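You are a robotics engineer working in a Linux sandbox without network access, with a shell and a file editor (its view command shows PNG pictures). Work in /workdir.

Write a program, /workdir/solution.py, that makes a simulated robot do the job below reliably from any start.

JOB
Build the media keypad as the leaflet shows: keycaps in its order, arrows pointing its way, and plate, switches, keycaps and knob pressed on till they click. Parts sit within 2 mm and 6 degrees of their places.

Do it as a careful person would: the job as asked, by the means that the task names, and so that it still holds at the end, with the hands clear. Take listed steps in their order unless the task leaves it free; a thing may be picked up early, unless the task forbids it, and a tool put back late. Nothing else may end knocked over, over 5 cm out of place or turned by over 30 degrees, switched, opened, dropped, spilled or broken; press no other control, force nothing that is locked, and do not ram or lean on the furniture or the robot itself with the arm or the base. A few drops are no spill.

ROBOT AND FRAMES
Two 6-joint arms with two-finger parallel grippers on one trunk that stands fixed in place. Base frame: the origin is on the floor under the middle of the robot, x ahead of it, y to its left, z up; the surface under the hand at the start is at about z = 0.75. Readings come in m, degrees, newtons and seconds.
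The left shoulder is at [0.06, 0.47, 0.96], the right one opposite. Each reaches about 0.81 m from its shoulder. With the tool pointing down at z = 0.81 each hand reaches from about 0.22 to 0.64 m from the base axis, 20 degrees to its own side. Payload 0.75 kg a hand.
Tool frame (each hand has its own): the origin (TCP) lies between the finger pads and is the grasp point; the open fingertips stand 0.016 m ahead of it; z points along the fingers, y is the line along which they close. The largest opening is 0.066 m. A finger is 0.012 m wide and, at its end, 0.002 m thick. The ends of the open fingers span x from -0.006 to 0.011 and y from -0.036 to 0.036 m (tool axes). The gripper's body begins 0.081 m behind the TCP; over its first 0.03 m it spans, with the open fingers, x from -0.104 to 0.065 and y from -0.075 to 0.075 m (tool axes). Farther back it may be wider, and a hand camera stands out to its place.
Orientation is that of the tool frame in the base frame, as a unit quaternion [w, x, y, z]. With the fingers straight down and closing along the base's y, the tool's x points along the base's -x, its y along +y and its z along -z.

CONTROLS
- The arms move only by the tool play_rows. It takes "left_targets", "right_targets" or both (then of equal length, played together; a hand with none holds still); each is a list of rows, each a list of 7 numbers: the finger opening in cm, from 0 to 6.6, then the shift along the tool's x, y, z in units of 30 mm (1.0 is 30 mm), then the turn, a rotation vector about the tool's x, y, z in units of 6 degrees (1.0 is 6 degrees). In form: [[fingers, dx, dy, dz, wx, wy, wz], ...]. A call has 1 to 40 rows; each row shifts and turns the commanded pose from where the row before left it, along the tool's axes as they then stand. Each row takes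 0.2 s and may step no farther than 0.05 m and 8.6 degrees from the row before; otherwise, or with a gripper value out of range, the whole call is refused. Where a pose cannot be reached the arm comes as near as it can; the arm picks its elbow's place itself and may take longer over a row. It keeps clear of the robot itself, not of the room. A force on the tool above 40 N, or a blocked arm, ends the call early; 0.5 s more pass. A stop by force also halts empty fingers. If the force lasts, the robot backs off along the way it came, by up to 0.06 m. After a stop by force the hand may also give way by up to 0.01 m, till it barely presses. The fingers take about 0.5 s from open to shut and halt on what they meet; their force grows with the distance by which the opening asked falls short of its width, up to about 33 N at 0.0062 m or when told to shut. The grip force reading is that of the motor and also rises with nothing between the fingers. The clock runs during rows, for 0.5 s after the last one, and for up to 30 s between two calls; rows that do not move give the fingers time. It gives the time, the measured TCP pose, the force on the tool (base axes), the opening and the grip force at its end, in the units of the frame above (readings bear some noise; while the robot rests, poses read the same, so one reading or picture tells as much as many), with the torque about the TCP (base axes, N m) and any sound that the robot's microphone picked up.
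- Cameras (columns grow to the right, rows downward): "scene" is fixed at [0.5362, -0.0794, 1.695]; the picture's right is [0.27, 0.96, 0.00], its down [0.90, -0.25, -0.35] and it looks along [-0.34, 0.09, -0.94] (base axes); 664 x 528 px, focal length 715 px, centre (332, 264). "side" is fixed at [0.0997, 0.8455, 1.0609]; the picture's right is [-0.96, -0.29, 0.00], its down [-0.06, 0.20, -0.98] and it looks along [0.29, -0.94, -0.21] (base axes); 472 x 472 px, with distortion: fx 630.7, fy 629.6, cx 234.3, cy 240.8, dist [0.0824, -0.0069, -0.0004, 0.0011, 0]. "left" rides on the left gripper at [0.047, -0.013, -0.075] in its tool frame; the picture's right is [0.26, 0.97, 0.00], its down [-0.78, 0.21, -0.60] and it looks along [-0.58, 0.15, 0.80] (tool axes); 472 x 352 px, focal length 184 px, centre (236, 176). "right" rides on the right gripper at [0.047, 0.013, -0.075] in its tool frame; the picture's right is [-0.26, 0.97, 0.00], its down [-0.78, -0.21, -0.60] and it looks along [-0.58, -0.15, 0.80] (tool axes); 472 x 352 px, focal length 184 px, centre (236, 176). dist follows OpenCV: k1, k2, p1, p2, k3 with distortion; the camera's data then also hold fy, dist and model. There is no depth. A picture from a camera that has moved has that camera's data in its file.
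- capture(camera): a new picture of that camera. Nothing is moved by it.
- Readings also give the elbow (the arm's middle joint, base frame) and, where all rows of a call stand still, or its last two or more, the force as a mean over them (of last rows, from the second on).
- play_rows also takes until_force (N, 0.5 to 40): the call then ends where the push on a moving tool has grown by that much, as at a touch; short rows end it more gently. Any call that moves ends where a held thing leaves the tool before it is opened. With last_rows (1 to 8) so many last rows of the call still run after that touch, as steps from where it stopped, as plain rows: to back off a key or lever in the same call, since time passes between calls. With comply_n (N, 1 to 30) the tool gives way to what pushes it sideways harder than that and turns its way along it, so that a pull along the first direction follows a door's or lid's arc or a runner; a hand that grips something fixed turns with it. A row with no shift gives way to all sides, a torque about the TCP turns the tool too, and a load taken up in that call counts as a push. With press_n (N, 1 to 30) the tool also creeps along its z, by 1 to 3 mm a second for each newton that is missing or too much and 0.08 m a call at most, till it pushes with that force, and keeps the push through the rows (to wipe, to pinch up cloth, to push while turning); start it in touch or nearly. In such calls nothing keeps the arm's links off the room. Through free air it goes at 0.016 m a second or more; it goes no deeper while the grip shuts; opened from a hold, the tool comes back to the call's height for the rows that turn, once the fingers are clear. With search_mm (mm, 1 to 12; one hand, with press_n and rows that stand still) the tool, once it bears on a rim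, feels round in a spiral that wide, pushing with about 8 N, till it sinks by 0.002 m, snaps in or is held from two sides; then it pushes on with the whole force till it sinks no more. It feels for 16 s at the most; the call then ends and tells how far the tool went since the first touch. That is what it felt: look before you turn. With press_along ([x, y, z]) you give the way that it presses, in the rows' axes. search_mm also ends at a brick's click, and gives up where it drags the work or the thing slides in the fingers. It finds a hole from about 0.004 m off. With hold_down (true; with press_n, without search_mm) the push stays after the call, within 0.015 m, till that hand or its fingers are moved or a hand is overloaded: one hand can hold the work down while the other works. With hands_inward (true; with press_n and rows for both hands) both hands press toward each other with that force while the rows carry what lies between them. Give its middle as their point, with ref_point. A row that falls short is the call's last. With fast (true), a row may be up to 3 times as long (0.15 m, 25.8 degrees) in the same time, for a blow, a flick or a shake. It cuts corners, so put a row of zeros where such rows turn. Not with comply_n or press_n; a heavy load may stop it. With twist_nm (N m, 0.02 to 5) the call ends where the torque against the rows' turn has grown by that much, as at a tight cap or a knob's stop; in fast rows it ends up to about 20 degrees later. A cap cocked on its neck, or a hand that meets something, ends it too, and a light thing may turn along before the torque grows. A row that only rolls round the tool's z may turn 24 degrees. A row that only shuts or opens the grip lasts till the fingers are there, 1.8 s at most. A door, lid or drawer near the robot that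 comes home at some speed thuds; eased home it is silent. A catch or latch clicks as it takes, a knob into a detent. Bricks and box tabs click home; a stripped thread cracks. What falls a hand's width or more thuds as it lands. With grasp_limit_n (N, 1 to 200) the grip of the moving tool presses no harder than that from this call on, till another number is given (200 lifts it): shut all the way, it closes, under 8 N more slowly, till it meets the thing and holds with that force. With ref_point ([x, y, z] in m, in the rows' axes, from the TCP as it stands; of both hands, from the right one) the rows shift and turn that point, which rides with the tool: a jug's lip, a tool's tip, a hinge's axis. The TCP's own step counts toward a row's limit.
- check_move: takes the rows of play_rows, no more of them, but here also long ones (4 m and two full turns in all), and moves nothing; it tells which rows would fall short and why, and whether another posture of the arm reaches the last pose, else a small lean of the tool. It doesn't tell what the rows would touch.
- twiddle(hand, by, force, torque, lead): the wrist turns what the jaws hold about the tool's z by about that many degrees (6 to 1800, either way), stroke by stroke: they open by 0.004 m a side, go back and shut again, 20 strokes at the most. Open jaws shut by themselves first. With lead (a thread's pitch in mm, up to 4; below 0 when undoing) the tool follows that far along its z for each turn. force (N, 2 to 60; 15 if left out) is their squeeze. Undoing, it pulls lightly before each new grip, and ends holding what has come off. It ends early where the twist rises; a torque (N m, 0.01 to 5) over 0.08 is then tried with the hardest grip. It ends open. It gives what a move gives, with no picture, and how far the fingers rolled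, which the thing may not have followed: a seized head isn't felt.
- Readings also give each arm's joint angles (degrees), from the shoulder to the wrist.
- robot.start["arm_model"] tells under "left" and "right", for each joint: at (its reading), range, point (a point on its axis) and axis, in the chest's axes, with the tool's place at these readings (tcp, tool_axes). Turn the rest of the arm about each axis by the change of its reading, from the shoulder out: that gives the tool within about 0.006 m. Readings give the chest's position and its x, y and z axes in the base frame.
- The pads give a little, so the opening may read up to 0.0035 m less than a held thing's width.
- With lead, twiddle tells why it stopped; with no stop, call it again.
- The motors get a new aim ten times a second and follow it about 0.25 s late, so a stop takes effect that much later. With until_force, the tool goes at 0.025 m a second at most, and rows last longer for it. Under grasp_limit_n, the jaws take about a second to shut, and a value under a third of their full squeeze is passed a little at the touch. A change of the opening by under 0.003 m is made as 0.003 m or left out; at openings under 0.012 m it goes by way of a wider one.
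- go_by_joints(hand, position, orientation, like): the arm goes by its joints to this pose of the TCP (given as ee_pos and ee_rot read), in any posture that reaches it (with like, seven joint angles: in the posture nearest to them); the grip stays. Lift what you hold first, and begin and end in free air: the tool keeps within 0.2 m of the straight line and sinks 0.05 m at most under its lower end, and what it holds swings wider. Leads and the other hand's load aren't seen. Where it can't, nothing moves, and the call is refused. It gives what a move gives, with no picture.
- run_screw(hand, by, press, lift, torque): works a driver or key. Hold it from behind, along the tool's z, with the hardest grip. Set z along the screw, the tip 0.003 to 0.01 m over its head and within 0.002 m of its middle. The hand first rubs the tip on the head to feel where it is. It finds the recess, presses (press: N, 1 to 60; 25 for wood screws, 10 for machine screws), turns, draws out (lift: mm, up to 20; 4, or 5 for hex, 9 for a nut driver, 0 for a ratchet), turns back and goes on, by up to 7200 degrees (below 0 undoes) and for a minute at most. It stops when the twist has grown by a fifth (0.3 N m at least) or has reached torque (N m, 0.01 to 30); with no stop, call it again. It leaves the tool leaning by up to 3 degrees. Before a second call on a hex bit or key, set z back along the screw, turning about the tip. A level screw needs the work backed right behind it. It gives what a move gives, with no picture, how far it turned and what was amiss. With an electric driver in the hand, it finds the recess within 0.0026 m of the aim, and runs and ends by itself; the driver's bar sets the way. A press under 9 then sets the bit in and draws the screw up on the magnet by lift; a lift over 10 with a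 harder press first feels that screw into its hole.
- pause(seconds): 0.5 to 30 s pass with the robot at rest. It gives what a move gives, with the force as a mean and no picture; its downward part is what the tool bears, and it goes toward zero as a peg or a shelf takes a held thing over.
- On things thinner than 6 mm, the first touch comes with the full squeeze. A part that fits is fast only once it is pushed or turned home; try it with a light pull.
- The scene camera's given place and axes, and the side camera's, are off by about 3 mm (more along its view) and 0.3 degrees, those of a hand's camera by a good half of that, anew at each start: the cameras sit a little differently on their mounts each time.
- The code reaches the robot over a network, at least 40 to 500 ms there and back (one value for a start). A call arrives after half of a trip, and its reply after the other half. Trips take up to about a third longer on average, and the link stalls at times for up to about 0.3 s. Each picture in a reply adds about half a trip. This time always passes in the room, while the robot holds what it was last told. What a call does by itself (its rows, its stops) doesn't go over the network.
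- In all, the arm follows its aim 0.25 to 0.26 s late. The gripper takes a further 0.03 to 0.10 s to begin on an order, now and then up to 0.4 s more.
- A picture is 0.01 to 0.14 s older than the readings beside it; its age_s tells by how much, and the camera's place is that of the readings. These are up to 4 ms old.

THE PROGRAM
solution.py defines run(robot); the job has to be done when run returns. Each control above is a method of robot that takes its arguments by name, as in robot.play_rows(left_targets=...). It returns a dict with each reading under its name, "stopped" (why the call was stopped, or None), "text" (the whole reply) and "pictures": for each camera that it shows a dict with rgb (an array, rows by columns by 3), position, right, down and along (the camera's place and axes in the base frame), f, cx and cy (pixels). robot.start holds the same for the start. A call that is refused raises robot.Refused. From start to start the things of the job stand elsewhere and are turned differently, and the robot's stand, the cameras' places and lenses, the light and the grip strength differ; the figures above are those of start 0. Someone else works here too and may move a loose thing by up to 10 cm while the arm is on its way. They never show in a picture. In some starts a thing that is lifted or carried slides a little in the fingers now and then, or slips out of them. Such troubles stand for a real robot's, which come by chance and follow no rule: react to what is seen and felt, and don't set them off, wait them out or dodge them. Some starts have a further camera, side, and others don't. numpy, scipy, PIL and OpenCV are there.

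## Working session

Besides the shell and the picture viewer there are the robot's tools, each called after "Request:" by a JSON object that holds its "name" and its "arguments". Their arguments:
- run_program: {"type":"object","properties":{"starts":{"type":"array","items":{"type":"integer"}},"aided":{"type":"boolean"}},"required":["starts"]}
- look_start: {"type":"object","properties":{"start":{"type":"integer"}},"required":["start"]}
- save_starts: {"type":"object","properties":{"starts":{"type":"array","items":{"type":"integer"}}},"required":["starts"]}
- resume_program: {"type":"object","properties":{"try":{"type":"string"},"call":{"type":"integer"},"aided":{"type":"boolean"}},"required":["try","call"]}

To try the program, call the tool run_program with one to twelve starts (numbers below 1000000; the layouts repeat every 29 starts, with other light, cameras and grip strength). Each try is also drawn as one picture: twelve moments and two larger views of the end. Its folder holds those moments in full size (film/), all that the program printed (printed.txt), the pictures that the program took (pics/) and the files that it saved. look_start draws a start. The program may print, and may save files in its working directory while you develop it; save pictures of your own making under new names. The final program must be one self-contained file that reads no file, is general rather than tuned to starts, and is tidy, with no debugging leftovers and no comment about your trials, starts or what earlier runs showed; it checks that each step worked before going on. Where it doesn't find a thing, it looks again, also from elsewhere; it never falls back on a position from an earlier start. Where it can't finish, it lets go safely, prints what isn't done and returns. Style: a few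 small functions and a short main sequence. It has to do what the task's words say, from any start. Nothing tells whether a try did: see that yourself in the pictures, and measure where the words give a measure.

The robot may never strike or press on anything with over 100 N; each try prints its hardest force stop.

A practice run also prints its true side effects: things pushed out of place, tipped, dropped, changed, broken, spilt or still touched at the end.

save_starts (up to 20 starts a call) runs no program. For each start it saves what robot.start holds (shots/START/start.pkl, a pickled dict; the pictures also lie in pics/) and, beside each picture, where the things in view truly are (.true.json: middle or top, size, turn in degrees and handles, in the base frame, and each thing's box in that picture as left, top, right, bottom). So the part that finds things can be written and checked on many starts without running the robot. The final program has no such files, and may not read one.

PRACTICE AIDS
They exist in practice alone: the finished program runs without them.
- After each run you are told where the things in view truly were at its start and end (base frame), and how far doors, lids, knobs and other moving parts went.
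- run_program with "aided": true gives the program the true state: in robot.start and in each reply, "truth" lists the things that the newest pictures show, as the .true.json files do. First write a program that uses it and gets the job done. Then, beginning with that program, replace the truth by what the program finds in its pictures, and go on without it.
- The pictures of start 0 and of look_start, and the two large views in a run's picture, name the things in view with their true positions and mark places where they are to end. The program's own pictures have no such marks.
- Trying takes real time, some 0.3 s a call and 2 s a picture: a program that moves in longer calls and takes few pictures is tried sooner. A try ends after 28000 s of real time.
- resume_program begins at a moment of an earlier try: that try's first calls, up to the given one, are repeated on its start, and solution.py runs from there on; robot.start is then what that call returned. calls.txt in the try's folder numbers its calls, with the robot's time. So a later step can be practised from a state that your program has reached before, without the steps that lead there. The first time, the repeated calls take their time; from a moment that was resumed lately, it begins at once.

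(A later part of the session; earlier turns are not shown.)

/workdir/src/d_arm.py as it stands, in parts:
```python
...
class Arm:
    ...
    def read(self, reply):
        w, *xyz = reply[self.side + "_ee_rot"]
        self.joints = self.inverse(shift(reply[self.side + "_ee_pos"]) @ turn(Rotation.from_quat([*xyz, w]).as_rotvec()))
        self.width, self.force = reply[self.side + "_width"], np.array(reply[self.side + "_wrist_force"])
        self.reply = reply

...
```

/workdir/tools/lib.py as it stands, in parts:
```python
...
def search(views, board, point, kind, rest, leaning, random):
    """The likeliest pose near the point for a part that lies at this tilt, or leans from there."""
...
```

```bash
cd /workdir && awk '/> fit_small #1[0-9][0-9]/{f=1} f' runs/098_start485/out.txt | head -190 | cut -c1-220 | grep -v "^ *push\|^ *slide\|^ *settle" | head -170
```

```text
 > fit_small #155 t204  switch -54.100
  > take_big #155 t204  keypad
   > choose_big_grasp #155 t204  keypad False 0
   < choose_big_grasp 1.888 0 [-3.5 0.0 20.0 -180.0 0.0 0.0] 46 [0. 0. 0.]
   > measure_big #155 t204  keypad
    measure_big pic12 q0.72 [-0.4 -0.1 -0.3 0.1 -0.1 0.2]
    measure_big pic12 q0.45 [0.5 0.1 -0.8 -0.0 -0.1 0.1]
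   width 0.0455
  < take_big [419.4 196.0 761.0 0.0 0.0 -0.0]
  > lay_down #165 t217  keypad
   measure_held_big pic13 q0.79 [0.1 -0.1 -0.0 -0.0 0.3 0.1]
   > lower #169 t225 left 6
   < lower 0.822
  > inspect #181 t244  Thing(None [ 362. -198.  767.])
   pic15 switch 0.94 T0 | switch 0.94 T0 | switch 0.74 T0 | switch 0.74 T1 | switch 0.53 T19
  < Thing(switch [ 361. -192.  768.] T0) True
  > choose_grasp #191 t262  Thing(switch [ 361. -192.  768.] T0) 0
  < choose_grasp right [-6.0 0.0 19.6 0.0 140.0 0.0] 3.341
  > pick_up #191 t262  right Thing(switch [ 361. -192.  768.] T0)
   reach_for pic16 q0.71 [0.2 0.5 0.1 0.2 -0.4 -0.1]
   width 0.0145
   width 0.0145
   measure_held pic17 q0.52 [-0.6 0.1 0.4 -0.1 1.3 0.1]
  > set_down #204 t283  right
  < set_down Thing(switch [363.  48. 769.])
  > inspect #213 t300  Thing(switch [363.  48. 769.])
   pic19 switch 0.88 T0 | switch 0.88 T0 | switch 0.71 T0 | switch 0.70 T0 | switch 0.70 T0
  < Thing(switch [362.  47. 768.] T0) True
  > choose_grasp #223 t317  Thing(switch [362.  47. 768.] T0) 3
  < choose_grasp left [3.5 0.0 23.0 0.0 180.0 0.0] 0.288
  > pick_up #223 t317  left Thing(switch [362.  47. 768.] T0)
   reach_for pic20 q0.57 [-0.5 -0.7 0.0 0.0 0.0 0.1]
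   width 0.0142
   width 0.0142
   measure_held pic21 q0.57 [0.0 0.3 0.0 -0.9 0.3 1.2]
  > insert #242 t347 
   !! 244 [] stopped (left hand): the held thing left the tool; the commanded pose is now the measured one [-3.1, 2.7, -0.7]
   TROUBLE the left arm was stopped: stopped (left hand): the held thing left the tool; the commanded pose is now the measured one
 > recover #244 t353 
  > free_hands #244 t353 
   !! 245 ['heard: thud'] None [-1.0, 0.0, -1.3]
  > survey #247 t357 
  < survey 
 > fit_small #254 t366  switch -54.100
  > inspect #254 t366  Thing(None [ 528. -219.  767.])
   pic24 switch 0.93 T0 | switch 0.93 T0 | switch 0.77 T1 | switch 0.76 T1 | switch 0.76 T1
  < Thing(switch [ 525. -212.  768.] T0) True
  > inspect #261 t378  Thing(None [ 410. -155.  767.])
   pic26 switch 0.99 T0 | switch 0.99 T0 | switch 0.83 T1 | switch 0.82 T1 | switch 0.82 T1
  < Thing(switch [ 409. -147.  768.] T0) True
  > inspect #267 t385  Thing(None [ 413. -304.  756.])
  < Thing(None [ 413. -304.  756.]) False
  > inspect #270 t390  Thing(None [ 407. -278.  767.])
   pic29 white  1.14 T0 | white  1.13 T0 | white  0.97 T0 | white  0.96 T0 | white  0.96 T0
  < Thing(white keycap [ 407. -278.  766.] T0) True
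  > inspect #276 t396  Thing(None [349. -76. 767.])
   pic31 switch 0.91 T0 | switch 0.89 T0 | switch 0.74 T0 | switch 0.73 T0 | switch 0.73 T0
  < Thing(switch [348. -69. 768.] T0) True
  > inspect #282 t404  Thing(None [460. -94. 767.])
   pic33 switch 0.76 T0 | switch 0.75 T0 | switch 0.60 T1 | switch 0.59 T2 | switch 0.59 T3
  < Thing(switch [456. -85. 768.] T0) True
  > inspect #288 t411  Thing(None [ 583. -205.  756.])
   pic35 yellow 0.21 T99 | white  0.21 T99 | white  0.21 T99 | yellow 0.21 T99 | white  0.12 T179
  < Thing(None [ 583. -205.  756.]) False
  > inspect #294 t425  Thing(None [457. -79. 767.])
   pic37 switch 0.84 T0 | switch 0.84 T0 | switch 0.68 T1 | switch 0.67 T1 | switch 0.67 T1
  < Thing(switch [456. -85. 768.] T0) True
  > choose_grasp #300 t434  Thing(switch [456. -85. 768.] T0) 0
  < choose_grasp right [0.0 0.1 20.9 119.3 119.3 -15.7] 4.012
  > pick_up #300 t434  right Thing(switch [456. -85. 768.] T0)
   reach_for pic38 q0.61 [0.1 -0.7 -0.0 -0.3 0.0 0.1]
   width 0.0145
   width 0.0145
   measure_held pic39 q0.63 [0.2 -0.0 0.4 0.3 -0.2 -0.3]
  > set_down #310 t449  right
  < set_down Thing(switch [363.  48. 769.])
  > inspect #317 t459  Thing(switch [363.  48. 769.])
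   pic41 switch 0.85 T0 | switch 0.85 T0 | switch 0.68 T1 | switch 0.68 T2 | switch 0.67 T2
  < Thing(switch [364.  48. 768.] T0) True
  > choose_grasp #327 t477  Thing(switch [364.  48. 768.] T0) 3
  < choose_grasp left [0.0 3.5 23.0 -127.3 127.3 0.0] 0.293
  > pick_up #327 t477  left Thing(switch [364.  48. 768.] T0)
   reach_for pic42 q0.54 [0.1 0.5 0.0 0.1 -0.1 -0.2]
   width 0.0145
   width 0.0145
   measure_held pic43 q0.54 [-0.1 0.3 -0.5 0.3 0.3 0.0]
  > insert #338 t490 
   measure_held pic44 q0.57 [0.1 -0.1 0.4 0.6 -0.2 0.5]
   look_at_seat pic44 q0.62 [1.1 0.6 0.6 0.0 -0.2 0.1]
   seen [-1.09 -1.5  12.11] hold 5.4
   > lower #342 t494 left 5
   < lower 1.354
   > has_entered #349 t506  0.000
    measure_held pic45 q0.52 [-0.1 -0.1 0.8 1.3 0.7 -0.5]
    look_at_seat pic45 q0.66 [-0.0 0.0 -0.0 -0.1 -0.0 0.1]
    seen [ 0.4  -0.24  2.24] hold 4.5
   < has_entered True
   > has_entered #355 t513  0.300
    measure_held pic46 q0.54 [0.1 -0.1 0.8 1.4 0.3 0.1]
    look_at_seat pic46 q0.67 [-0.0 0.1 0.0 -0.1 -0.1 0.1]
    seen [ 0.31 -0.33  3.03] hold 3.8
   < has_entered True
   > press_on #358 t515 left 5.600
    !! 364 ['heard: snap'] None [2.8, -2.0, 15.1]
    LEVEL 56 -1.1
   < press_on True
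 > fit_small #366 t525  switch -35.050
  > choose_grasp #366 t525  Thing(switch [456. -85. 768.] T0) 0
  < choose_grasp right [0.1 -0.0 20.9 -178.5 0.0 23.5] 0.491
  > pick_up #366 t525  right Thing(switch [456. -85. 768.] T0)
   reach_for pic47 q0.00 [0.0 0.1 -0.0 -0.0 0.0 0.0]
   TROUBLE the switch is no longer where it was
 > recover #373 t538 
  > free_hands #373 t538 
  > survey #375 t540 
  < survey 
 > fit_small #382 t552  switch -35.050
  > inspect #382 t552  Thing(None [ 528. -219.  767.])
   pic50 switch 0.91 T0 | switch 0.91 T0 | switch 0.73 T0 | switch 0.73 T0 | switch 0.73 T0
  < Thing(switch [ 525. -213.  768.] T0) True
  > inspect #389 t564  Thing(None [ 410. -155.  767.])
   pic52 switch 0.99 T0 | switch 0.98 T0 | switch 0.81 T0 | switch 0.80 T0 | switch 0.80 T0
  < Thing(switch [ 409. -147.  768.] T0) True
  > inspect #395 t572  Thing(None [ 413. -304.  756.])
  < Thing(None [ 413. -304.  756.]) False
  > inspect #398 t577  Thing(None [ 407. -278.  767.])
   pic55 white  1.11 T0 | white  1.11 T0 | white  0.94 T0 | white  0.93 T0 | white  0.92 T0
  < Thing(white keycap [ 407. -278.  766.] T0) True
  > inspect #404 t584  Thing(None [349. -76. 767.])
   pic57 switch 0.85 T0 | switch 0.85 T0 | switch 0.68 T1 | switch 0.68 T1 | switch 0.68 T1
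  < Thing(switch [348. -68. 768.] T0) True
  > inspect #410 t591  Thing(None [ 583. -205.  756.])
   pic59 white  0.23 T99 | yellow 0.22 T99 | yellow 0.22 T99 | white  0.22 T99 | knob 0.21 T88
  < Thing(None [ 583. -205.  756.]) False
  > inspect #416 t604  Thing(None [ 533. -167.  767.])
   pic61 red ke 1.27 T0 | red ke 1.27 T0 | red ke 1.11 T0 | red ke 1.08 T1 | red ke 1.07 T1
  < Thing(red keycap [ 535. -171.  766.] T0) True
  > inspect #422 t614  Thing(None [ 430. -216.  767.])
   pic63 knob 1.16 T1 | knob 1.16 T1 | knob 1.16 T1 | knob 1.14 T1 | knob 0.99 T2
  < Thing(knob [ 428. -209.  769.] T1) True
  > inspect #428 t622  Thing(None [ 455. -279.  767.])
   pic65 yellow 1.29 T0 | yellow 1.29 T0 | yellow 1.12 T0 | yellow 1.12 T1 | yellow 1.12 T0
  < Thing(yellow keycap [ 455. -276.  766.] T0) True
  > inspect #434 t629  Thing(None [ 490. -193.  767.])
   pic67 green  1.38 T0 | green  1.37 T0 | green  1.20 T0 | green  1.20 T0 | green  1.20 T0
  < Thing(green keycap [ 490. -196.  766.] T0) True
  > inspect #440 t637  Thing(None [ 540. -267.  767.])
   pic69 blue k 1.36 T0 | blue k 1.36 T0 | blue k 1.19 T0 | blue k 1.19 T0 | blue k 1.19 T0
  < Thing(blue keycap [ 541. -270.  766.] T0) True
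  > survey #446 t644 
  < survey 
  > inspect #450 t651  Thing(None [ 528. -219.  767.])
   pic72 switch 0.91 T0 | switch 0.90 T0 | switch 0.74 T0 | switch 0.74 T0 | switch 0.74 T1
  < Thing(switch [ 525. -212.  768.] T0) True
  > inspect #457 t662  Thing(None [ 410. -155.  767.])
   pic74 switch 0.99 T0 | switch 0.98 T0 | switch 0.81 T0 | switch 0.80 T0 | switch 0.80 T0
  < Thing(switch [ 409. -147.  768.] T0) True
  > inspect #463 t671  Thing(None [ 412. -303.  756.])
  < Thing(None [ 412. -303.  756.]) False
  > inspect #466 t675  Thing(None [ 407. -278.  767.])
```

View /workdir/runs/098_start485/film.png

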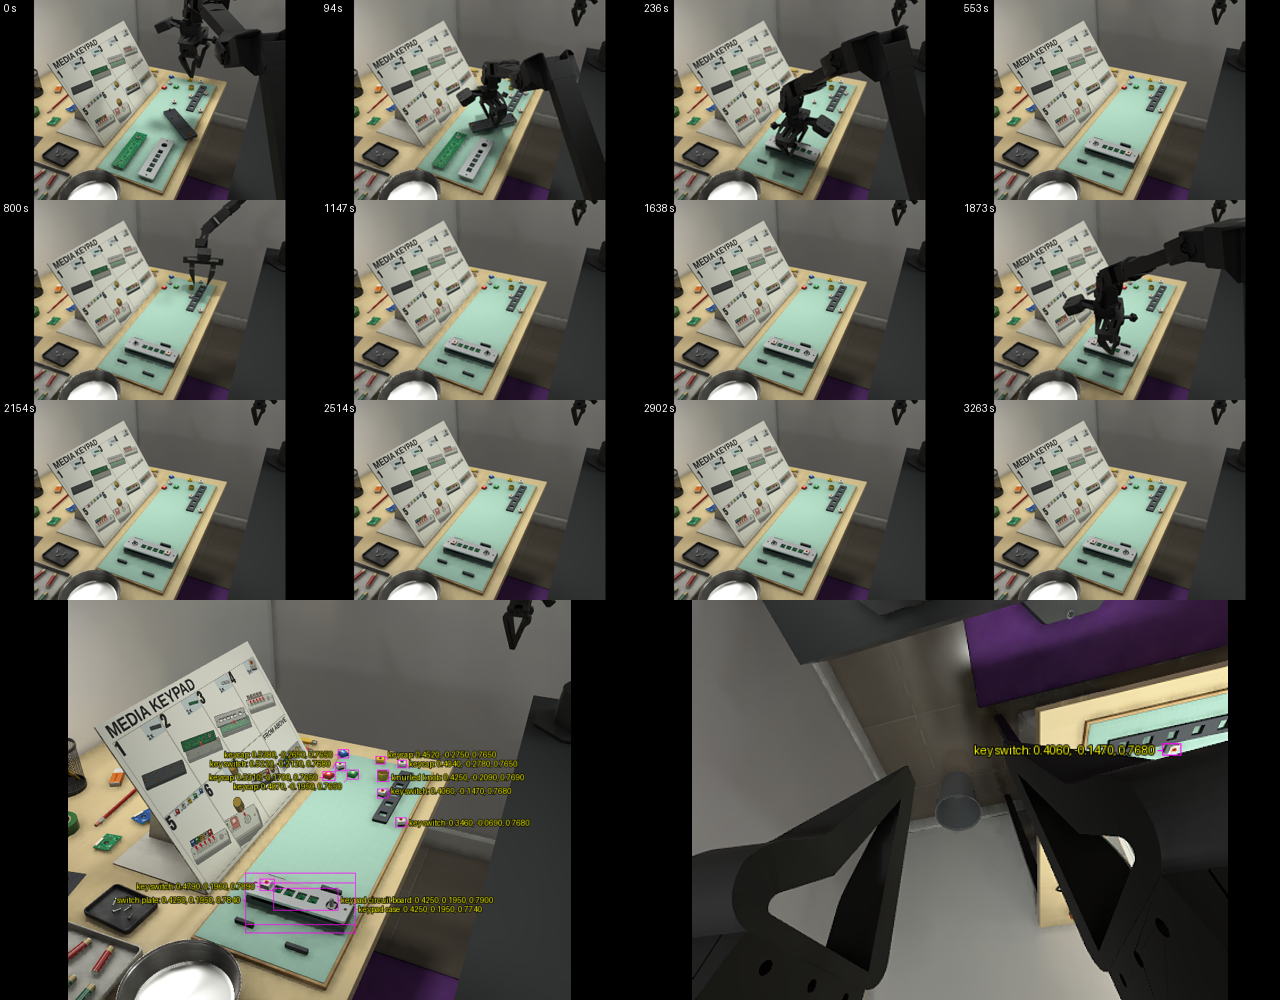

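```bash
cd /workdir && cat > tools/t_slips3.py <<'EOF'
import glob, re, sys, collections
rows = []
for d in sorted(glob.glob('runs/0[6-9]*_start*/out.txt')):
    L = [l.strip() for l in open(d)]
    cur = None
    for i, l in enumerate(L):
        if l.startswith('> pick_up'):
            m = re.search(r'(left|right) Thing\((\w+)', l)
            cur = dict(run=d.split('/')[1], arm=m.group(1), kind=m.group(2), w=[], lost=None, tilt=re.search(r'T(\d+)', l).group(1) if re.search(r' T(\d+)', l) else '?', hold=None, mh=None); rows.append(cur); phase = 'pick'
        elif cur and l.startswith('width') and phase == 'pick': cur['w'].append(float(l.split()[1]) * 1000)
        elif cur and l.startswith('measure_held') and cur['mh'] is None: cur['mh'] = l
        elif cur and (l.startswith('> insert') or l.startswith('> set_down')): phase = l.split()[1]
        elif cur and l.startswith('seen') and cur['hold'] is None: cur['hold'] = float(l.split()[-1])
        elif cur and l.startswith('> lower'): phase = 'lower'
        elif cur and ('left the tool' in l and l.startswith('!!') or l.startswith('TROUBLE') and 'as it should be' in l):
            cur['lost'] = phase; cur['thud'] = any('thud' in x for x in L[i:i + 8]); cur = None
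        elif l.startswith('> fit_small') or l.startswith('> inspect') or l.startswith('> take_big'): cur = None
sw = [r for r in rows if r['kind'] == 'switch' and r['w']]
print(len(sw))
for lo, hi in ((0, 13.5), (13.5, 14.05), (14.05, 14.15), (14.15, 14.25), (14.25, 14.35), (14.35, 14.45), (14.45, 14.55), (14.55, 14.7), (14.7, 99)):
    s = [r for r in sw if lo <= r['w'][-1] < hi]
    print(lo, hi, len(s), collections.Counter(r['lost'] for r in s))
for r in rows:
    if r['lost'] and r['kind'] == 'switch': print(r)
print(collections.Counter((r['kind'] == 'switch', r['lost']) for r in rows))
EOF
python3 tools/t_slips3.py | cut -c1-230; grep -l "floor" runs/*/*.txt | head -20
```

```text
1132
0 13.5 61 Counter({None: 47, 'insert': 9, 'pick': 5})
13.5 14.05 131 Counter({None: 120, 'insert': 7, 'pick': 4})
14.05 14.15 15 Counter({None: 15})
14.15 14.25 4 Counter({None: 3, 'insert': 1})
14.25 14.35 166 Counter({None: 166})
14.35 14.45 530 Counter({None: 530})
14.45 14.55 179 Counter({None: 178, 'set_down': 1})
14.55 14.7 44 Counter({None: 44})
14.7 99 2 Counter({'lower': 1, None: 1})
{'run': '060_start307', 'arm': 'left', 'kind': 'switch', 'w': [0.0], 'lost': 'pick', 'tilt': '0', 'hold': None, 'mh': None, 'thud': False}
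{'run': '060_start308', 'arm': 'left', 'kind': 'switch', 'w': [12.9], 'lost': 'pick', 'tilt': '0', 'hold': None, 'mh': None, 'thud': False}
{'run': '060_start325', 'arm': 'left', 'kind': 'switch', 'w': [13.899999999999999], 'lost': 'pick', 'tilt': '0', 'hold': None, 'mh': None, 'thud': False}
{'run': '062_start302', 'arm': 'left', 'kind': 'switch', 'w': [13.899999999999999], 'lost': 'insert', 'tilt': '0', 'hold': None, 'mh': 'measure_held pic35 q0.52 [0.0 1.0 0.2 3.5 -0.1 0.1]', 'thud': False}
{'run': '062_start327', 'arm': 'left', 'kind': 'switch', 'w': [12.8], 'lost': 'insert', 'tilt': '0', 'hold': None, 'mh': 'measure_held pic40 q0.62 [0.2 0.8 0.5 3.4 0.3 0.5]', 'thud': True}
{'run': '063_start333', 'arm': 'left', 'kind': 'switch', 'w': [14.0], 'lost': 'insert', 'tilt': '0', 'hold': None, 'mh': 'measure_held pic48 q0.68 [0.4 -1.3 0.8 -3.4 0.2 0.1]', 'thud': False}
{'run': '067_start340', 'arm': 'left', 'kind': 'switch', 'w': [13.0], 'lost': 'insert', 'tilt': '0', 'hold': None, 'mh': 'measure_held pic60 q0.55 [-0.1 0.1 -0.8 -0.4 0.1 -0.1]', 'thud': False}
{'run': '067_start342', 'arm': 'left', 'kind': 'switch', 'w': [13.899999999999999], 'lost': 'insert', 'tilt': '0', 'hold': None, 'mh': 'measure_held pic37 q0.50 [0.2 -0.5 -0.3 0.1 -0.0 0.1]', 'thud': True}
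{'run': '067_start344', 'arm': 'left', 'kind': 'switch', 'w': [0.0], 'lost': 'pick', 'tilt': '0', 'hold': None, 'mh': None, 'thud': False}
{'run': '067_start345', 'arm': 'left', 'kind': 'switch', 'w': [13.700000000000001], 'lost': 'pick', 'tilt': '0', 'hold': None, 'mh': None, 'thud': False}
{'run': '067_start348', 'arm': 'left', 'kind': 'switch', 'w': [16.2], 'lost': 'lower', 'tilt': '0', 'hold': 5.1, 'mh': 'measure_held pic29 q0.43 [1.1 0.5 0.9 0.1 5.2 -0.1]', 'thud': False}
{'run': '068_start363', 'arm': 'left', 'kind': 'switch', 'w': [13.4], 'lost': 'insert', 'tilt': '0', 'hold': None, 'mh': 'measure_held pic21 q0.51 [0.1 -0.2 0.0 -0.8 -0.0 0.1]', 'thud': False}
{'run': '073_start382', 'arm': 'left', 'kind': 'switch', 'w': [13.299999999999999], 'lost': 'insert', 'tilt': '0', 'hold': None, 'mh': 'measure_held pic35 q0.44 [-0.0 -0.2 -0.6 -0.1 -0.2 -0.2]', 'thud': False}
{'run': '073_start382', 'arm': 'left', 'kind': 'switch', 'w': [13.299999999999999], 'lost': 'insert', 'tilt': '0', 'hold': None, 'mh': 'measure_held pic53 q0.66 [0.1 -0.5 -0.5 1.0 -0.2 0.1]', 'thud': False}
{'run': '073_start384', 'arm': 'left', 'kind': 'switch', 'w': [13.899999999999999], 'lost': 'insert', 'tilt': '0', 'hold': None, 'mh': 'measure_held pic27 q0.51 [0.1 -0.5 -0.5 0.1 -0.2 0.0]', 'thud': False}
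{'run': '073_start384', 'arm': 'left', 'kind': 'switch', 'w': [13.899999999999999], 'lost': 'insert', 'tilt': '0', 'hold': None, 'mh': 'measure_held pic66 q0.45 [-0.1 0.3 -0.4 1.0 0.1 0.2]', 'thud': False}
{'run': '073_start384', 'arm': 'left', 'kind': 'switch', 'w': [13.4], 'lost': 'insert', 'tilt': '0', 'hold': None, 'mh': 'measure_held pic83 q0.35 [0.1 -0.0 0.2 -0.1 -0.8 -0.0]', 'thud': False}
{'run': '073_start39', 'arm': 'left', 'kind': 'switch', 'w': [13.299999999999999], 'lost': 'insert', 'tilt': '0', 'hold': None, 'mh': 'measure_held pic49 q0.49 [-1.1 -0.4 0.0 1.2 2.7 -1.6]', 'thud': True}
{'run': '073_start39', 'arm': 'left', 'kind': 'switch', 'w': [13.299999999999999], 'lost': 'insert', 'tilt': '0', 'hold': None, 'mh': 'measure_held pic57 q0.53 [-0.4 -0.0 -0.2 -0.0 -0.2 -0.0]', 'thud': False}
{'run': '081_start438', 'arm': 'left', 'kind': 'switch', 'w': [13.6], 'lost': 'pick', 'tilt': '0', 'hold': None, 'mh': None, 'thud': False}
{'run': '081_start441', 'arm': 'left', 'kind': 'switch', 'w': [0.0], 'lost': 'pick', 'tilt': '0', 'hold': None, 'mh': None, 'thud': False}
{'run': '082_start442', 'arm': 'left', 'kind': 'switch', 'w': [13.299999999999999], 'lost': 'insert', 'tilt': '0', 'hold': None, 'mh': 'measure_held pic39 q0.63 [0.2 0.7 0.5 3.4 -0.3 -0.5]', 'thud': True}
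{'run': '082_start451', 'arm': 'left', 'kind': 'switch', 'w': [13.6], 'lost': 'insert', 'tilt': '0', 'hold': None, 'mh': 'measure_held pic36 q0.48 [0.0 0.2 -0.5 -0.3 0.6 0.2]', 'thud': True}
{'run': '089_start466', 'arm': 'left', 'kind': 'switch', 'w': [0.0, 0.0], 'lost': 'pick', 'tilt': '72', 'hold': None, 'mh': None, 'thud': False}
{'run': '089_start470', 'arm': 'right', 'kind': 'switch', 'w': [14.5, 14.5], 'lost': 'set_down', 'tilt': '0', 'hold': None, 'mh': 'measure_held pic31 q0.56 [0.1 -0.2 -0.5 2.4 -0.1 -0.1]', 'thud': False}
{'run': '098_start480', 'arm': 'left', 'kind': 'switch', 'w': [13.5, 13.5], 'lost': 'pick', 'tilt': '0', 'hold': None, 'mh': None, 'thud': False}
{'run': '098_start485', 'arm': 'left', 'kind': 'switch', 'w': [14.200000000000001, 14.200000000000001], 'lost': 'insert', 'tilt': '0', 'hold': None, 'mh': 'measure_held pic21 q0.57 [0.0 0.3 0.0 -0.9 0.3 1.2]', 'thud': True}
{'run': '098_start490', 'arm': 'left', 'kind': 'switch', 'w': [13.299999999999999, 13.700000000000001], 'lost': 'insert', 'tilt': '0', 'hold': None, 'mh': 'measure_held pic124 q0.66 [1.1 -0.1 0.5 -0.2 -3.4 0.2]', 'thud': True}
Counter({(False, None): 1317, (True, None): 1108, (True, 'insert'): 17, (True, 'pick'): 9, (False, 'pick'): 6, (False, 'set_down'): 5, (False, 'lower'): 2, (True, 'lower'): 1, (True, 'set_down'): 1})
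```

```bash
cd /workdir && sed -n '/> pick_up #223/,/> recover #244/p' runs/098_start485/out.txt | cut -c1-200; sed -n 236,250p runs/098_start485/calls.txt | cut -c1-250; cat src/e_room.py
```

```text
  > pick_up #223 t317  left Thing(switch [362.  47. 768.] T0)
   reach_for pic20 q0.57 [-0.5 -0.7 0.0 0.0 0.0 0.1]
   settle 9 [-0.4 -0.0 -0.6 -0.0 0.3 -0.0]
   slide [1.1 1.5 -2.0 0.2 -0.1 0.1] F [-5.1  5.5  3. ]
   width 0.0142
   width 0.0142
   measure_held pic21 q0.57 [0.0 0.3 0.0 -0.9 0.3 1.2]
  > insert #242 t347 
   !! 244 [] stopped (left hand): the held thing left the tool; the commanded pose is now the measured one [-3.1, 2.7, -0.7]
   TROUBLE the left arm was stopped: stopped (left hand): the held thing left the tool; the commanded pose is now the measured one
 > recover #244 t353 
236 341.4 s play_rows
237 343.1 s play_rows
238 344.0 s play_rows
239 345.1 s play_rows
240 346.0 s play_rows
241 347.1 s play_rows
242 347.2 s capture
243 352.7 s play_rows
244 353.4 s go_by_joints
245 354.4 s play_rows
246 355.7 s play_rows
247 357.0 s play_rows
248 359.7 s play_rows
249 360.6 s go_by_joints
250 363.2 s go_by_joints
# ---------------------------------------------------------------- keeping clear of things

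MARGINS = np.array([-2, 0, 1, 2, 3, 5, 8, 12])
LEAFLET_LEAN = 27 * DEG
TABLE_CORNER = np.array([360, -269, 0])         # near right, from the leaflet's foot
DETOURS = [(0, 0, 0), (15, 0, 0), (35, 0, 0), (35, 40, 40), (70, 20, 20), (70, 90, 90), (70, 90, 0), (70, 0, 90),
           (120, 60, 60), (120, 150, 150), (120, 150, 0), (120, 0, 150)]        # up, and toward the shoulder at either end


def along_outline(outline, spacing):
    return np.vstack([np.linspace(a, b, int(np.linalg.norm(b - a) / spacing) + 1, endpoint=False)
                      for a, b in zip(outline, np.roll(outline, -1, 0))])


def hand_points(width):
    """Points all over a hand whose fingers stand `width` apart; those of its body lie a little outside it."""
    layers = []
    for z in (16, 12, 8, 4, 0, -7, -14, -22, -31, -40, -60):
        back, front, thick = [np.interp(z, (-40, -20, 16), sizes) for sizes in ((-22, -14, -1.5), (31, 16, 8.5), (31, 18, 2))]
        layers += [(oblong(front - back, thick, (front + back) / 2, side * (width / MM + thick) / 2), z, 9 - z / 2)
                   for side in (-1, 1)]
    for outline, levels in ((oblong(58, 158), (-77, -102)), (oblong(28, 56, 55), (-66, -92)),
                            (oblong(60, 70, -78), (-91, -138, -168)), (disc(100, corners=12), (-130, -170, -220))):
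        layers += [(outline, z, 16) for z in levels]
    return np.vstack([at_height(along_outline(outline, max(spacing, 5)), z) for outline, z, spacing in layers])


class Relief:
    """How high things stand around the board, with their outlines widened by each of MARGINS (mm)."""

    ORIGIN = np.array([450, 600])

    def __init__(self, board, leaflet, blocks):
        self.to_board = inv(board)
        x, y = np.meshgrid(np.arange(-450, 600) * MM, np.arange(-600, 400) * MM)
        (ax, ay, _, a), (bx, by, _, b) = (inv(leaflet) @ board)[:2]
        behind, beside = bx * x + by * y + b, abs(ax * x + ay * y + a)
        height = (TABLE_Z + (beside < 0.215) * np.clip(behind / np.tan(LEAFLET_LEAN), 0, 0.27)).astype(np.float32)
        for pose, outline, top in blocks:
            cover = np.zeros(height.shape, np.uint8)
            cv2.fillConvexPoly(cover, self.cells(carry(pose, at_height(outline, 0))), 1)
            np.maximum(height, pose[2, 3] + top * MM, out=height, where=cover > 0)
        self.heights = {margin: (cv2.dilate if margin > 0 else cv2.erode)(height, cv2.getStructuringElement(
            cv2.MORPH_ELLIPSE if margin < 5 else cv2.MORPH_RECT, (2 * abs(margin) + 1,) * 2)) for margin in MARGINS}

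    def cells(self, points):
        return (carry(self.to_board, points)[..., :2] / MM + self.ORIGIN + 0.5).astype(np.int32)

    def tops(self, points, margins):
        column, row = np.moveaxis(self.cells(points).clip(0, [1049, 999]), -1, 0)
        return [self.heights[margin].take(row * 1050 + column) for margin in margins]

    def room(self, points):
        """The widest margin that each set of points keeps, or -9 where it runs into something."""
        return np.r_[-9, MARGINS][sum((points[..., 2] > top).all(-1) for top in self.tops(points, MARGINS))]


def travel(arm, goal, relief):
    """Takes the hand and what it holds to the goal, as low as is safe."""
    points, routes = hand_points(arm.grip), []
    if arm.part:
        points = np.vstack([hand_points(arm.width), carry(arm.held, arm.part.corners)])
    for rise, *pulls in DETOURS:
        lifted = [shift(rise * MM * Z + pull * MM * unit(arm.shoulder - pose[:3, 3])) @ pose
                  for pose, pull in zip((arm.pose, goal), pulls)]
        stops = np.clip([arm.joints, *arm.joints_for(np.array(lifted + [goal]))], LOWEST, HIGHEST)
        path = np.vstack([np.linspace(a, b, count) for a, b, count in zip(stops, stops[1:], (5, 30, 5))])
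        rooms = [relief.room(carry(arm.true_pose(path), points) - sag * MM * Z) for sag in (2, 12)]
        routes.append((np.sum((12 - np.array(rooms)) ** 2 * [[4], [1]]) + rise + max(pulls), rise, stops))
    _, rise, stops = min(routes, key=lambda route: route[0])
    arm.play(arm.aim_for(stops[1 if rise else 3:]))
    arm.swing(stops[-1])                # rows add up small errors, and this clears them
```

```bash
cd /workdir && cat src/b_shapes.py; cat > tools/t_slips4.py <<'EOF'
exec(open('tools/t_slips3.py').read().split('sw = [')[0])
sw = [r for r in rows if r['kind'] == 'switch' and len(r['w']) > 1]
print(len(sw), collections.Counter(round(r['w'][0], 1) for r in sw if r['arm'] == 'left'))
for r in sw:
    if min(r['w']) < 14.25: print(r['run'], r['arm'], r['tilt'], [round(w, 1) for w in r['w']], r['hold'], r['lost'])
import numpy as np
for w in (14.3, 14.4, 14.5, 14.6):
    h = [r['hold'] for r in sw if r['hold'] and round(r['w'][-1], 1) == w]
    print(w, len(h), np.percentile(h, [0, 10, 50, 90, 100]) if h else '')
EOF
python3 tools/t_slips4.py
```

```text
# ---------------------------------------------------------------- shapes (sizes in mm)

def oblong(length, width=None, x=0.0, y=0.0):
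    return np.array([[-1, -1], [1, -1], [1, 1], [-1, 1]]) * [length / 2, (width or length) / 2] + [x, y]


def disc(diameter, x=0.0, y=0.0, corners=20):
    angles = np.arange(corners) * 2 * np.pi / corners
    return diameter / 2 * np.c_[np.cos(angles), np.sin(angles)] + [x, y]


def at_height(outline, z):
    return np.c_[outline, np.full(len(outline), z)] * MM


def edge(a, b, spacing, normal=Z, other=None, smooth=False):
    """Rows of point, direction, the normals of both faces, whether it shows only as a contour, and a tint."""
    count = max(1, round(np.linalg.norm(b - a) / (spacing * MM)))
    points = a + np.outer((np.arange(count) + 1) / (count + 1), b - a)
    rest = np.r_[unit(b - a), normal, normal if other is None else other, smooth, 0, 0, 0]
    return np.c_[points, np.tile(rest, (count, 1))]


def rim(outline, z, spacing=3, normal=Z):
    corners = at_height(outline, z)
    return np.vstack([edge(a, b, spacing, normal) for a, b in zip(corners, np.roll(corners, -1, 0))])


def tinted(edges, tint):
    """These edges, known by this change of red, green and blue from their inside to their outside."""
    return edges + np.pad(tint, (13, 0))


def solid(lower, z0, upper, z1, spacing=3, smooth=False):
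    """The edges of a convex body between two outlines."""
    low, high = at_height(lower, z0), at_height(upper, z1)
    faces = unit(np.cross(np.roll(low, -1, 0) - low, high - low))
    return np.vstack([rows for i in range(len(low)) for rows in (
        edge(low[i - 1], low[i], spacing, faces[i - 1], -Z), edge(high[i - 1], high[i], spacing, faces[i - 1], Z),
        edge(low[i], high[i], spacing, faces[i - 1], faces[i], smooth))])


def finger_edges(side):
    """The outline of one open fingertip, as the hand camera sees it."""
    ends = np.array([(15.5, 50.4, -20), (8.3, 34.8, 15.7), (8.3, 33, 15.7), (-1.5, 33, 15.7), (-14.1, 36.4, -20)])
    ends = ends * [1, side, 1] * MM
    return np.vstack([edge(ends[i], ends[i + 1], spacing, -Z) for i, spacing in ((0, 3), (2, 1.5), (3, 3))])


def spots_along(outline):
    """Places for a keycap that stands on its side against this outline, with x toward it."""
    for a, b in zip(outline, np.roll(outline, -1, 0)):
        count, inward = int(np.linalg.norm(b - a) / 26), np.arctan2(*(b - a)[::-1]) + np.pi / 2
        for i in range(count):
            yield flat(*(a + (b - a) * (i + 0.5) / count) * MM, 8.5 * MM, inward) @ shift(-4.5 * MM * X)


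FINGER_EDGES = np.vstack([finger_edges(-1), finger_edges(1)])
MAT_EDGES = tinted(rim(oblong(582, 202), 0, 6), [3, -3, 0])
RACK = oblong(190, 28, 165, -55)
STANDS = [oblong(5.4, 34, x, y) for x, y in ((-257, -45), (-133, -45), (-245, 45), (-145, 45))]
WALL_SPOTS = np.array([spot for outline in [RACK] + STANDS for spot in spots_along(outline)])
RACK_EDGES = np.vstack([rim(RACK, 6.2, 5)] + [rim(oblong(14.6, x=165 + 36 * i, y=-55), 6.2, 4) for i in range(-2, 3)])
KEY_X, KNOB_X = -16 + 19.05 * np.arange(-2, 3), 52
PIN_HOLES = [disc(4.3, x, corners=8) for x in (-73, 73)]
CASE_RIM = rim(oblong(159.5, 45.5), 13.4)
CASE_EDGES = np.vstack([CASE_RIM] + [rim(disc(5.3, x, y, 10), 19.2) for x in (-30, 30) for y in (-14, 14)])
CIRCUIT_EDGES = np.vstack([tinted(rim(oblong(154.3, 40.2), 1.6), [6, -5, 0])] + [rim(hole, 1.6) for hole in PIN_HOLES]
                          + [rim(oblong(*size, x), 1.6, 2) for x in KEY_X for size in ((3.2, 2.6), (12.7, 12.7), (15.3, 15.3))]
                          + [solid(oblong(12, x=KNOB_X), 1.6, oblong(12, x=KNOB_X), 8, 2)])
PLATE_EDGES = np.vstack([rim(outline, 5, 2.5) for outline in [oblong(160.3, 46.3), disc(17.8, KNOB_X)] + PIN_HOLES
                         + [oblong(14.05, x=x) for x in KEY_X]])

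# Colours as (log red/green, log blue/green), measured from neutral grey.
MINT, WOOD, PLYWOOD = np.array([[-0.2, -0.06], [0.09, -0.24], [0.26, -0.42]])
HUES = dict(blue=(-0.45, 0.5), green=(-0.62, -0.5), yellow=(0.2, -0.95), red=(0.9, -0.05), orange=(0.68, -0.34))
PAINTS = list(HUES) + ["white", "black", "ground"]
INKS = dict(white=(0.33, 0.33, 0.33), black=(-1, 0, 0), orange=(1, 0, -1))      # how a mark stands out in log red, green, blue


def within(outline, points):
    sides, offsets = np.roll(outline, -1, 0) - outline, points[:, None, :2] - outline
    return (sides[:, 0] * offsets[..., 1] >= sides[:, 1] * offsets[..., 0]).all(1)


def face(outline, z, up, paint, marks=(), spacing=1.0):
    """Rows of point, normal times area and paint for a level face that bears marks (outline, paint)."""
    grid = np.stack(np.meshgrid(*[np.arange(-11.5, 12) * spacing] * 2), -1).reshape(-1, 2)
    grid = grid[within(outline, grid)]
    paints = np.full(len(grid), PAINTS.index(paint))
    for shape, ink in marks:
        paints[within(shape, grid)] = PAINTS.index(ink)
    return np.c_[at_height(grid, z), np.tile(up * Z * spacing ** 2, (len(grid), 1)), paints]


def walls(lower, z0, upper, z1, paint):
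    """Rows like those of `face`, for the walls between two outlines."""
    low, high, rows = at_height(lower, z0), at_height(upper, z1), []
    for i in range(len(low)):
        along, up = (low[i] - low[i - 1] + high[i] - high[i - 1]) / 2 / MM, (high[i] - low[i]) / MM
        counts = [int(np.linalg.norm(side) / 1.3) + 1 for side in (along, up)]
        for u, v in itertools.product(*[(np.arange(count) + 0.5) / count for count in counts]):
            point = (1 - v) * (u * low[i] + (1 - u) * low[i - 1]) + v * (u * high[i] + (1 - u) * high[i - 1])
            rows.append([*point, *np.cross(along, up) / np.prod(counts), PAINTS.index(paint)])
    return np.array(rows)


def arrow(back, tip, half):
    return np.array([[back, -half], [tip, 0], [back, half]])[::1 if tip > back else -1]


@dataclass(eq=False)
class Kind:
    """A kind of small part. Its frame lies in the middle of its underside, with x toward the knob's end."""
    name: str
    edges: np.ndarray
    skin: np.ndarray
    marked: np.ndarray      # the face that bears its mark
    aliases: np.ndarray     # the turns of it that only the mark tells apart
    corners: np.ndarray
    width: float
    middle: float           # the height of its middle
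    rests: tuple            # the tilts at which it lies still
    turns: int              # in how many ways it fits its place
    hold: float             # the height of the fingertips on it when it is fitted
    entry: float            # how far above its seat it meets the keypad
    play: float             # how far from its seat it may look once it has entered
    seat: float             # the height of its seat over the underside of the case
    top: float              # the height of the face on which it may be pressed


PROPPED = 100               # the tilt of a keycap that stands on its side, which it does only against a wall


def keycap(colour, ink, symbol, turns):
    body = oblong(18.1), 0, oblong(15.6), 9
    top = face(body[2], 9, 1, colour, [(mark, ink) for mark in symbol])
    edges = [solid(*body, 1.5), rim(oblong(16), 0, 2.5, -Z), rim(disc(5.5, corners=8), 1, 1, -Z)]
    return Kind(colour + " keycap", np.vstack(edges + [rim(mark, 9, 1.5) for mark in symbol]),
                np.vstack([walls(*body, colour), face(body[0], 0, -1, colour), top]), top, QUARTER_TURNS[:4 // turns],
                np.vstack([at_height(*body[:2]), at_height(*body[2:])]), width=18, middle=4.5, rests=(0, PROPPED, 180),
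                turns=turns, hold=2, entry=4.5, play=2.3, seat=31.1, top=9)


def key_switch():
    base, lid, stem = (oblong(12.6), 0, oblong(14.6), 5), (oblong(15.6), 5.2, oblong(13.2), 11.7), (oblong(4), 11.7, oblong(4), 15)
    top = face(lid[2], 11.7, 1, "white", [(oblong(6.2), "orange")])
    edges = [solid(*lid, 1.5), rim(oblong(6.2), 11.8, 1.5), rim(base[0], 0, 1.5, -Z)]
    skin = [walls(*base, "black"), face(base[0], 0, -1, "black"), walls(*lid, "white"), walls(*stem, "orange"), top]
    corners = [at_height(*level) for level in (base[:2], lid[:2], lid[2:], (disc(4.2, corners=4), 15))]
    return Kind("switch", np.vstack(edges), np.vstack(skin), top, QUARTER_TURNS[:1], np.vstack(corners), width=15.6, middle=7,
                rests=(0, 73, 104, 146), turns=4, hold=7, entry=5, play=4.6, seat=20.6, top=12)


def knob():
    body = disc(22), 0, disc(22.1), 15.7
    underside = face(body[0], 0, -1, "yellow", [(disc(6.5), "black")], 1.5)
    skin = [walls(*body, "yellow"), face(body[2], 15.7, 1, "yellow", spacing=1.5), underside]
    return Kind("knob", np.vstack([solid(*body, 1.8, True), rim(disc(6.5, corners=10), 0, 1, -Z)]), np.vstack(skin), underside,
                np.array([np.eye(4), shift(15.7 * MM * Z) @ about(Y, np.pi)]),
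                np.vstack([at_height(*body[:2]), at_height(*body[2:])]), width=22, middle=8, rests=(0, 90, 180),
                turns=24, hold=4, entry=12, play=5, seat=26.6, top=15.7)


SWITCH, KNOB = key_switch(), knob()
KEYCAPS = [keycap("blue", "white", [arrow(5.2, 0, 4.3), arrow(0, -5.2, 4.3)], 1),
           keycap("green", "white", [arrow(-3.5, 4.7, 4.6)], 1),
           keycap("yellow", "black", [arrow(-5.2, 0, 4.3), arrow(0, 5.2, 4.3)], 1),
           keycap("white", "black", [oblong(7.2)], 4),
           keycap("red", "white", [disc(8)], 4)]
KINDS = [SWITCH, *KEYCAPS, KNOB]


225 Counter({14.4: 76, 14.5: 18, 14.3: 17, 13.7: 14, 13.8: 9, 14.0: 8, 14.6: 7, 14.1: 3, 13.3: 2, 13.5: 2, 14.2: 2, 0.0: 1, 13.2: 1, 13.9: 1, 13.4: 1})
089_start466 left 72 [0.0, 0.0] None pick
089_start467 left 0 [14.1, 14.4] 5.9 None
089_start468 left 0 [13.3, 14.4] 4.4 None
089_start468 left 0 [13.7, 14.4] None None
089_start468 left 0 [13.7, 14.4] None None
089_start468 left 0 [14.0, 14.4] None None
089_start468 left 0 [13.7, 14.4] None None
089_start468 left 0 [13.7, 14.4] None None
089_start468 left 0 [13.7, 14.4] 3.9 None
089_start469 left 0 [13.8, 14.4] 4.7 None
089_start469 left 0 [14.1, 14.4] 4.6 None
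089_start474 left 0 [14.0, 14.4] 5.0 None
089_start474 right 0 [13.8, 14.4] None None
089_start477 left 0 [14.0, 14.4] None None
089_start477 left 0 [13.7, 14.4] 3.0 None
089_start477 left 0 [13.7, 14.4] 4.5 None
089_start477 left 0 [14.0, 14.4] 5.7 None
089_start477 left 0 [13.7, 14.4] 4.6 None
098_start480 left 0 [13.8, 14.3] 4.3 None
098_start480 left 0 [13.5, 13.5] None pick
098_start480 left 0 [13.2, 13.2] 8.6 None
098_start482 left 0 [14.0, 14.3] 3.8 None
098_start483 left 0 [14.0, 14.5] 5.8 None
098_start483 left 0 [13.8, 13.8] 6.9 None
098_start483 left 0 [14.0, 14.5] 5.9 None
098_start484 left 0 [13.8, 14.6] 6.0 None
098_start484 left 0 [13.8, 14.3] 5.8 None
098_start485 left 0 [14.2, 14.2] None insert
098_start486 left 0 [13.9, 14.5] 6.6 None
098_start487 left 0 [13.7, 14.4] 5.2 None
098_start488 left 0 [13.8, 14.3] 5.4 None
098_start488 left 0 [13.5, 14.0] 6.1 None
098_start488 left 0 [13.8, 14.3] 5.0 None
098_start489 left 0 [13.7, 14.4] 4.5 None
098_start489 left 0 [13.7, 14.4] None None
098_start489 left 0 [13.8, 14.4] 4.7 None
098_start489 left 0 [13.7, 14.4] 3.7 None
098_start490 left 0 [13.7, 14.4] 4.1 None
098_start490 left 0 [13.3, 13.7] None insert
098_start490 left 0 [14.1, 14.4] 4.1 None
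098_start491 left 0 [13.7, 14.4] 4.2 None
098_start491 left 0 [13.8, 14.4] None None
098_start491 left 0 [14.2, 14.2] 5.8 None
098_start491 left 0 [14.0, 14.4] None None
098_start491 left 0 [13.4, 14.4] 4.6 None
14.3 20 [3.4  3.98 5.4  6.41 6.7 ]
14.4 73 [3.   3.82 5.   6.4  8.1 ]
14.5 15 [3.6  3.96 5.8  6.52 6.7 ]
14.6 4 [5.   5.24 5.9  6.35 6.5 ]
```

```bash
cd /workdir && for s in 480 483 488 490; do grep -n -B4 -A3 -E "width 0.01(3[0-9]?|40?)$" runs/098_start$s/out.txt | cut -c1-150 | sed 's/^[0-9]*[-:] *//' | head -42; echo ==========; done | head -150
```

```text
> pick_up #251 t341  left Thing(switch [244.  55. 768.] T0)
reach_for pic36 q0.50 [0.0 0.3 0.0 0.0 -0.0 0.3]
settle 2 [0.4 0.2 0.8 0.3 0.2 -0.0]
slide [0.3 -0.3 -0.3 0.2 0.2 -0.1] F [-0.2  1.4  2.3]
width 0.0138
slide [-0.2 -0.1 -0.2 -0.0 -0.0 0.0] F [-1.   2.5  3.5]
width 0.0143
measure_held pic37 q0.66 [-0.3 0.1 -0.1 0.2 1.7 0.3]
-
> pick_up #387 t531  left Thing(switch [397.  65. 768.] T0)
reach_for pic63 q0.49 [-0.2 0.3 -0.0 0.0 -0.2 -0.1]
settle 4 [-0.8 -0.4 -0.3 -0.1 0.2 -0.1]
slide [0.0 1.9 -1.7 -0.2 0.1 0.0] F [-8.5  9.2  2.1]
width 0.0135
slide [0.7 0.9 -1.3 -0.3 0.2 0.0] F [-0.3 -0.2  2.3]
width 0.0135
!! 402 [] stopped in row 2 (left hand): the held thing left the tool; the commanded pose is now the measured one [0.7, -1.6, 0.4]
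TROUBLE the left arm was stopped: stopped in row 2 (left hand): the held thing left the tool; the commanded pose is now the measured one
> recover #402 t557 
-
> pick_up #431 t604  left Thing(switch [401.  56. 768.] T0)
reach_for pic71 q0.53 [-0.5 0.4 0.0 -0.1 -0.0 0.3]
settle 2 [-0.4 0.3 -1.7 -0.2 0.2 0.1]
slide [2.1 3.6 -4.7 -0.7 0.5 0.1] F [-2.8  2.4  3.1]
width 0.0132
slide [0.9 1.6 -1.7 -0.4 0.2 0.0] F [-1.2  1.6  3.2]
width 0.0132
measure_held pic72 q0.53 [-0.5 -0.2 -0.1 0.1 0.2 0.3]
> insert #445 t625 
measure_held pic73 q0.65 [0.4 -0.0 0.1 -0.1 -1.5 -0.1]
==========
> pick_up #132 t184  left Thing(switch [442.  45. 768.] T0)
reach_for pic14 q0.47 [-0.1 0.1 0.0 0.1 0.1 0.3]
settle 1 [0.2 -0.6 1.9 -0.1 0.1 -0.1]
slide [0.7 -0.5 -0.2 -0.0 -0.0 0.1] F [ 2.  -2.7  3.3]
width 0.014
slide [-0.4 0.2 -1.3 -0.1 -0.1 -0.0] F [-0.5  0.3  3.5]
width 0.0145
measure_held pic15 q0.61 [0.5 0.1 -0.3 0.1 -3.2 -0.5]
-
> pick_up #420 t579  left Thing(switch [319. 113. 768.] T0)
reach_for pic63 q0.49 [0.2 0.1 0.0 -0.0 -0.1 -0.0]
settle 4 [0.0 0.2 -0.1 -0.1 -0.2 0.2]
slide [0.3 0.6 -0.8 -0.1 -0.2 0.2] F [-0.4  0.   3.5]
width 0.0138
slide [-1.8 -0.1 -1.9 0.1 -0.5 0.3] F [ 1.4 -0.6  3.2]
width 0.0138
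measure_held pic64 q0.35 [-0.5 -0.0 0.4 0.3 2.5 -0.4]
> insert #435 t599 
measure_held pic65 q0.48 [-0.1 -0.1 0.4 -0.2 -0.3 -0.0]
-
> pick_up #529 t741  left Thing(switch [316. 115. 768.] T0)
reach_for pic82 q0.46 [0.1 0.4 0.0 0.0 -0.0 0.3]
settle 1 [0.3 -0.8 -1.0 -0.2 -0.0 0.0]
slide [0.0 -0.5 -0.8 -0.1 0.1 0.0] F [ 1.4 -1.5  3.4]
width 0.014
slide [0.7 -1.3 -1.0 0.4 0.2 0.0] F [-0.4 -0.9  3.9]
width 0.0145
measure_held pic83 q0.44 [-0.2 0.2 -0.4 0.4 -0.5 0.5]
==========
> pick_up #217 t342  left Thing(switch [422.  17. 768.] T0)
reach_for pic25 q0.53 [0.1 0.1 0.0 -0.1 -0.0 0.1]
settle 5 [-0.2 0.8 -1.4 -0.1 0.1 -0.0]
slide [-0.5 1.0 0.0 -0.1 -0.1 0.1] F [-7.8 10.1  2.6]
width 0.0138
slide [0.1 -0.2 -1.0 0.1 0.0 0.0] F [-4.4  6.3  2.8]
width 0.0143
measure_held pic26 q0.44 [-0.1 0.2 -0.1 2.0 0.3 0.0]
-
> pick_up #305 t488  left Thing(switch [367. 153. 768.] T0)
reach_for pic38 q0.54 [0.9 -0.0 0.0 0.0 -0.2 0.4]
settle 1 [-0.4 0.5 1.6 -0.2 -0.3 -0.0]
slide [1.0 -0.3 -1.4 -0.1 0.1 -0.0] F [ 0.5 -1.4  3.5]
width 0.0135
slide [0.4 -0.6 -1.2 0.1 0.1 0.2] F [-2.7  2.1  2.7]
width 0.014
measure_held pic39 q0.54 [0.0 0.6 0.4 2.8 -0.2 -0.0]
> insert #318 t505 
measure_held pic40 q0.61 [-0.1 -0.6 0.0 -2.3 0.1 0.0]
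-
> pick_up #384 t615  left Thing(switch [362.  10. 768.] T0)
reach_for pic49 q0.65 [0.0 0.2 0.0 0.1 -0.0 0.2]
settle 3 [0.7 -0.5 0.5 0.0 0.0 0.0]
slide [0.2 -1.0 -0.0 0.3 -0.2 -0.3] F [0.8 0.5 3.1]
width 0.0138
slide [0.5 0.4 -1.2 -0.2 0.1 -0.1] F [-0.3  0.4  3.1]
width 0.0143
measure_held pic50 q0.52 [0.2 0.1 -0.2 0.3 0.1 0.5]
==========
> pick_up #614 t924  left Thing(switch [506. 110. 768.] T0)
reach_for pic114 q0.51 [-0.1 -0.4 0.0 0.0 -0.0 0.2]
settle 2 [0.0 -0.3 -0.1 0.1 0.1 0.0]
slide [-1.0 -0.0 -0.5 -0.1 -0.2 -0.0] F [ 2.2 -3.   2.5]
width 0.0137
slide [-0.3 -0.6 -0.2 0.1 -0.1 0.0] F [-7.1  6.1  2.5]
width 0.0144
measure_held pic115 q0.49 [-0.4 -0.1 -0.4 0.1 -0.1 0.5]
-
> pick_up #688 t1026  left Thing(switch [500.  75. 768.] T0)
reach_for pic123 q0.42 [-0.3 -0.1 0.0 0.0 0.0 -0.4]
settle 4 [0.1 -0.3 -0.2 -0.1 0.3 0.1]
slide [0.2 -0.2 -0.9 -0.2 -0.2 0.0] F [-8.5  8.   3. ]
width 0.0133
slide [1.6 -0.8 -1.8 0.2 0.4 0.0] F [ 3.7 -4.1  2.8]
width 0.0137
measure_held pic124 q0.66 [1.1 -0.1 0.5 -0.2 -3.4 0.2]
> insert #703 t1051 
!! 704 ['heard: thud'] stopped in row 3 (left hand): the held thing left the tool; the commanded pose is now the measured one [-3.1, 2.5, -0.8]
==========
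```

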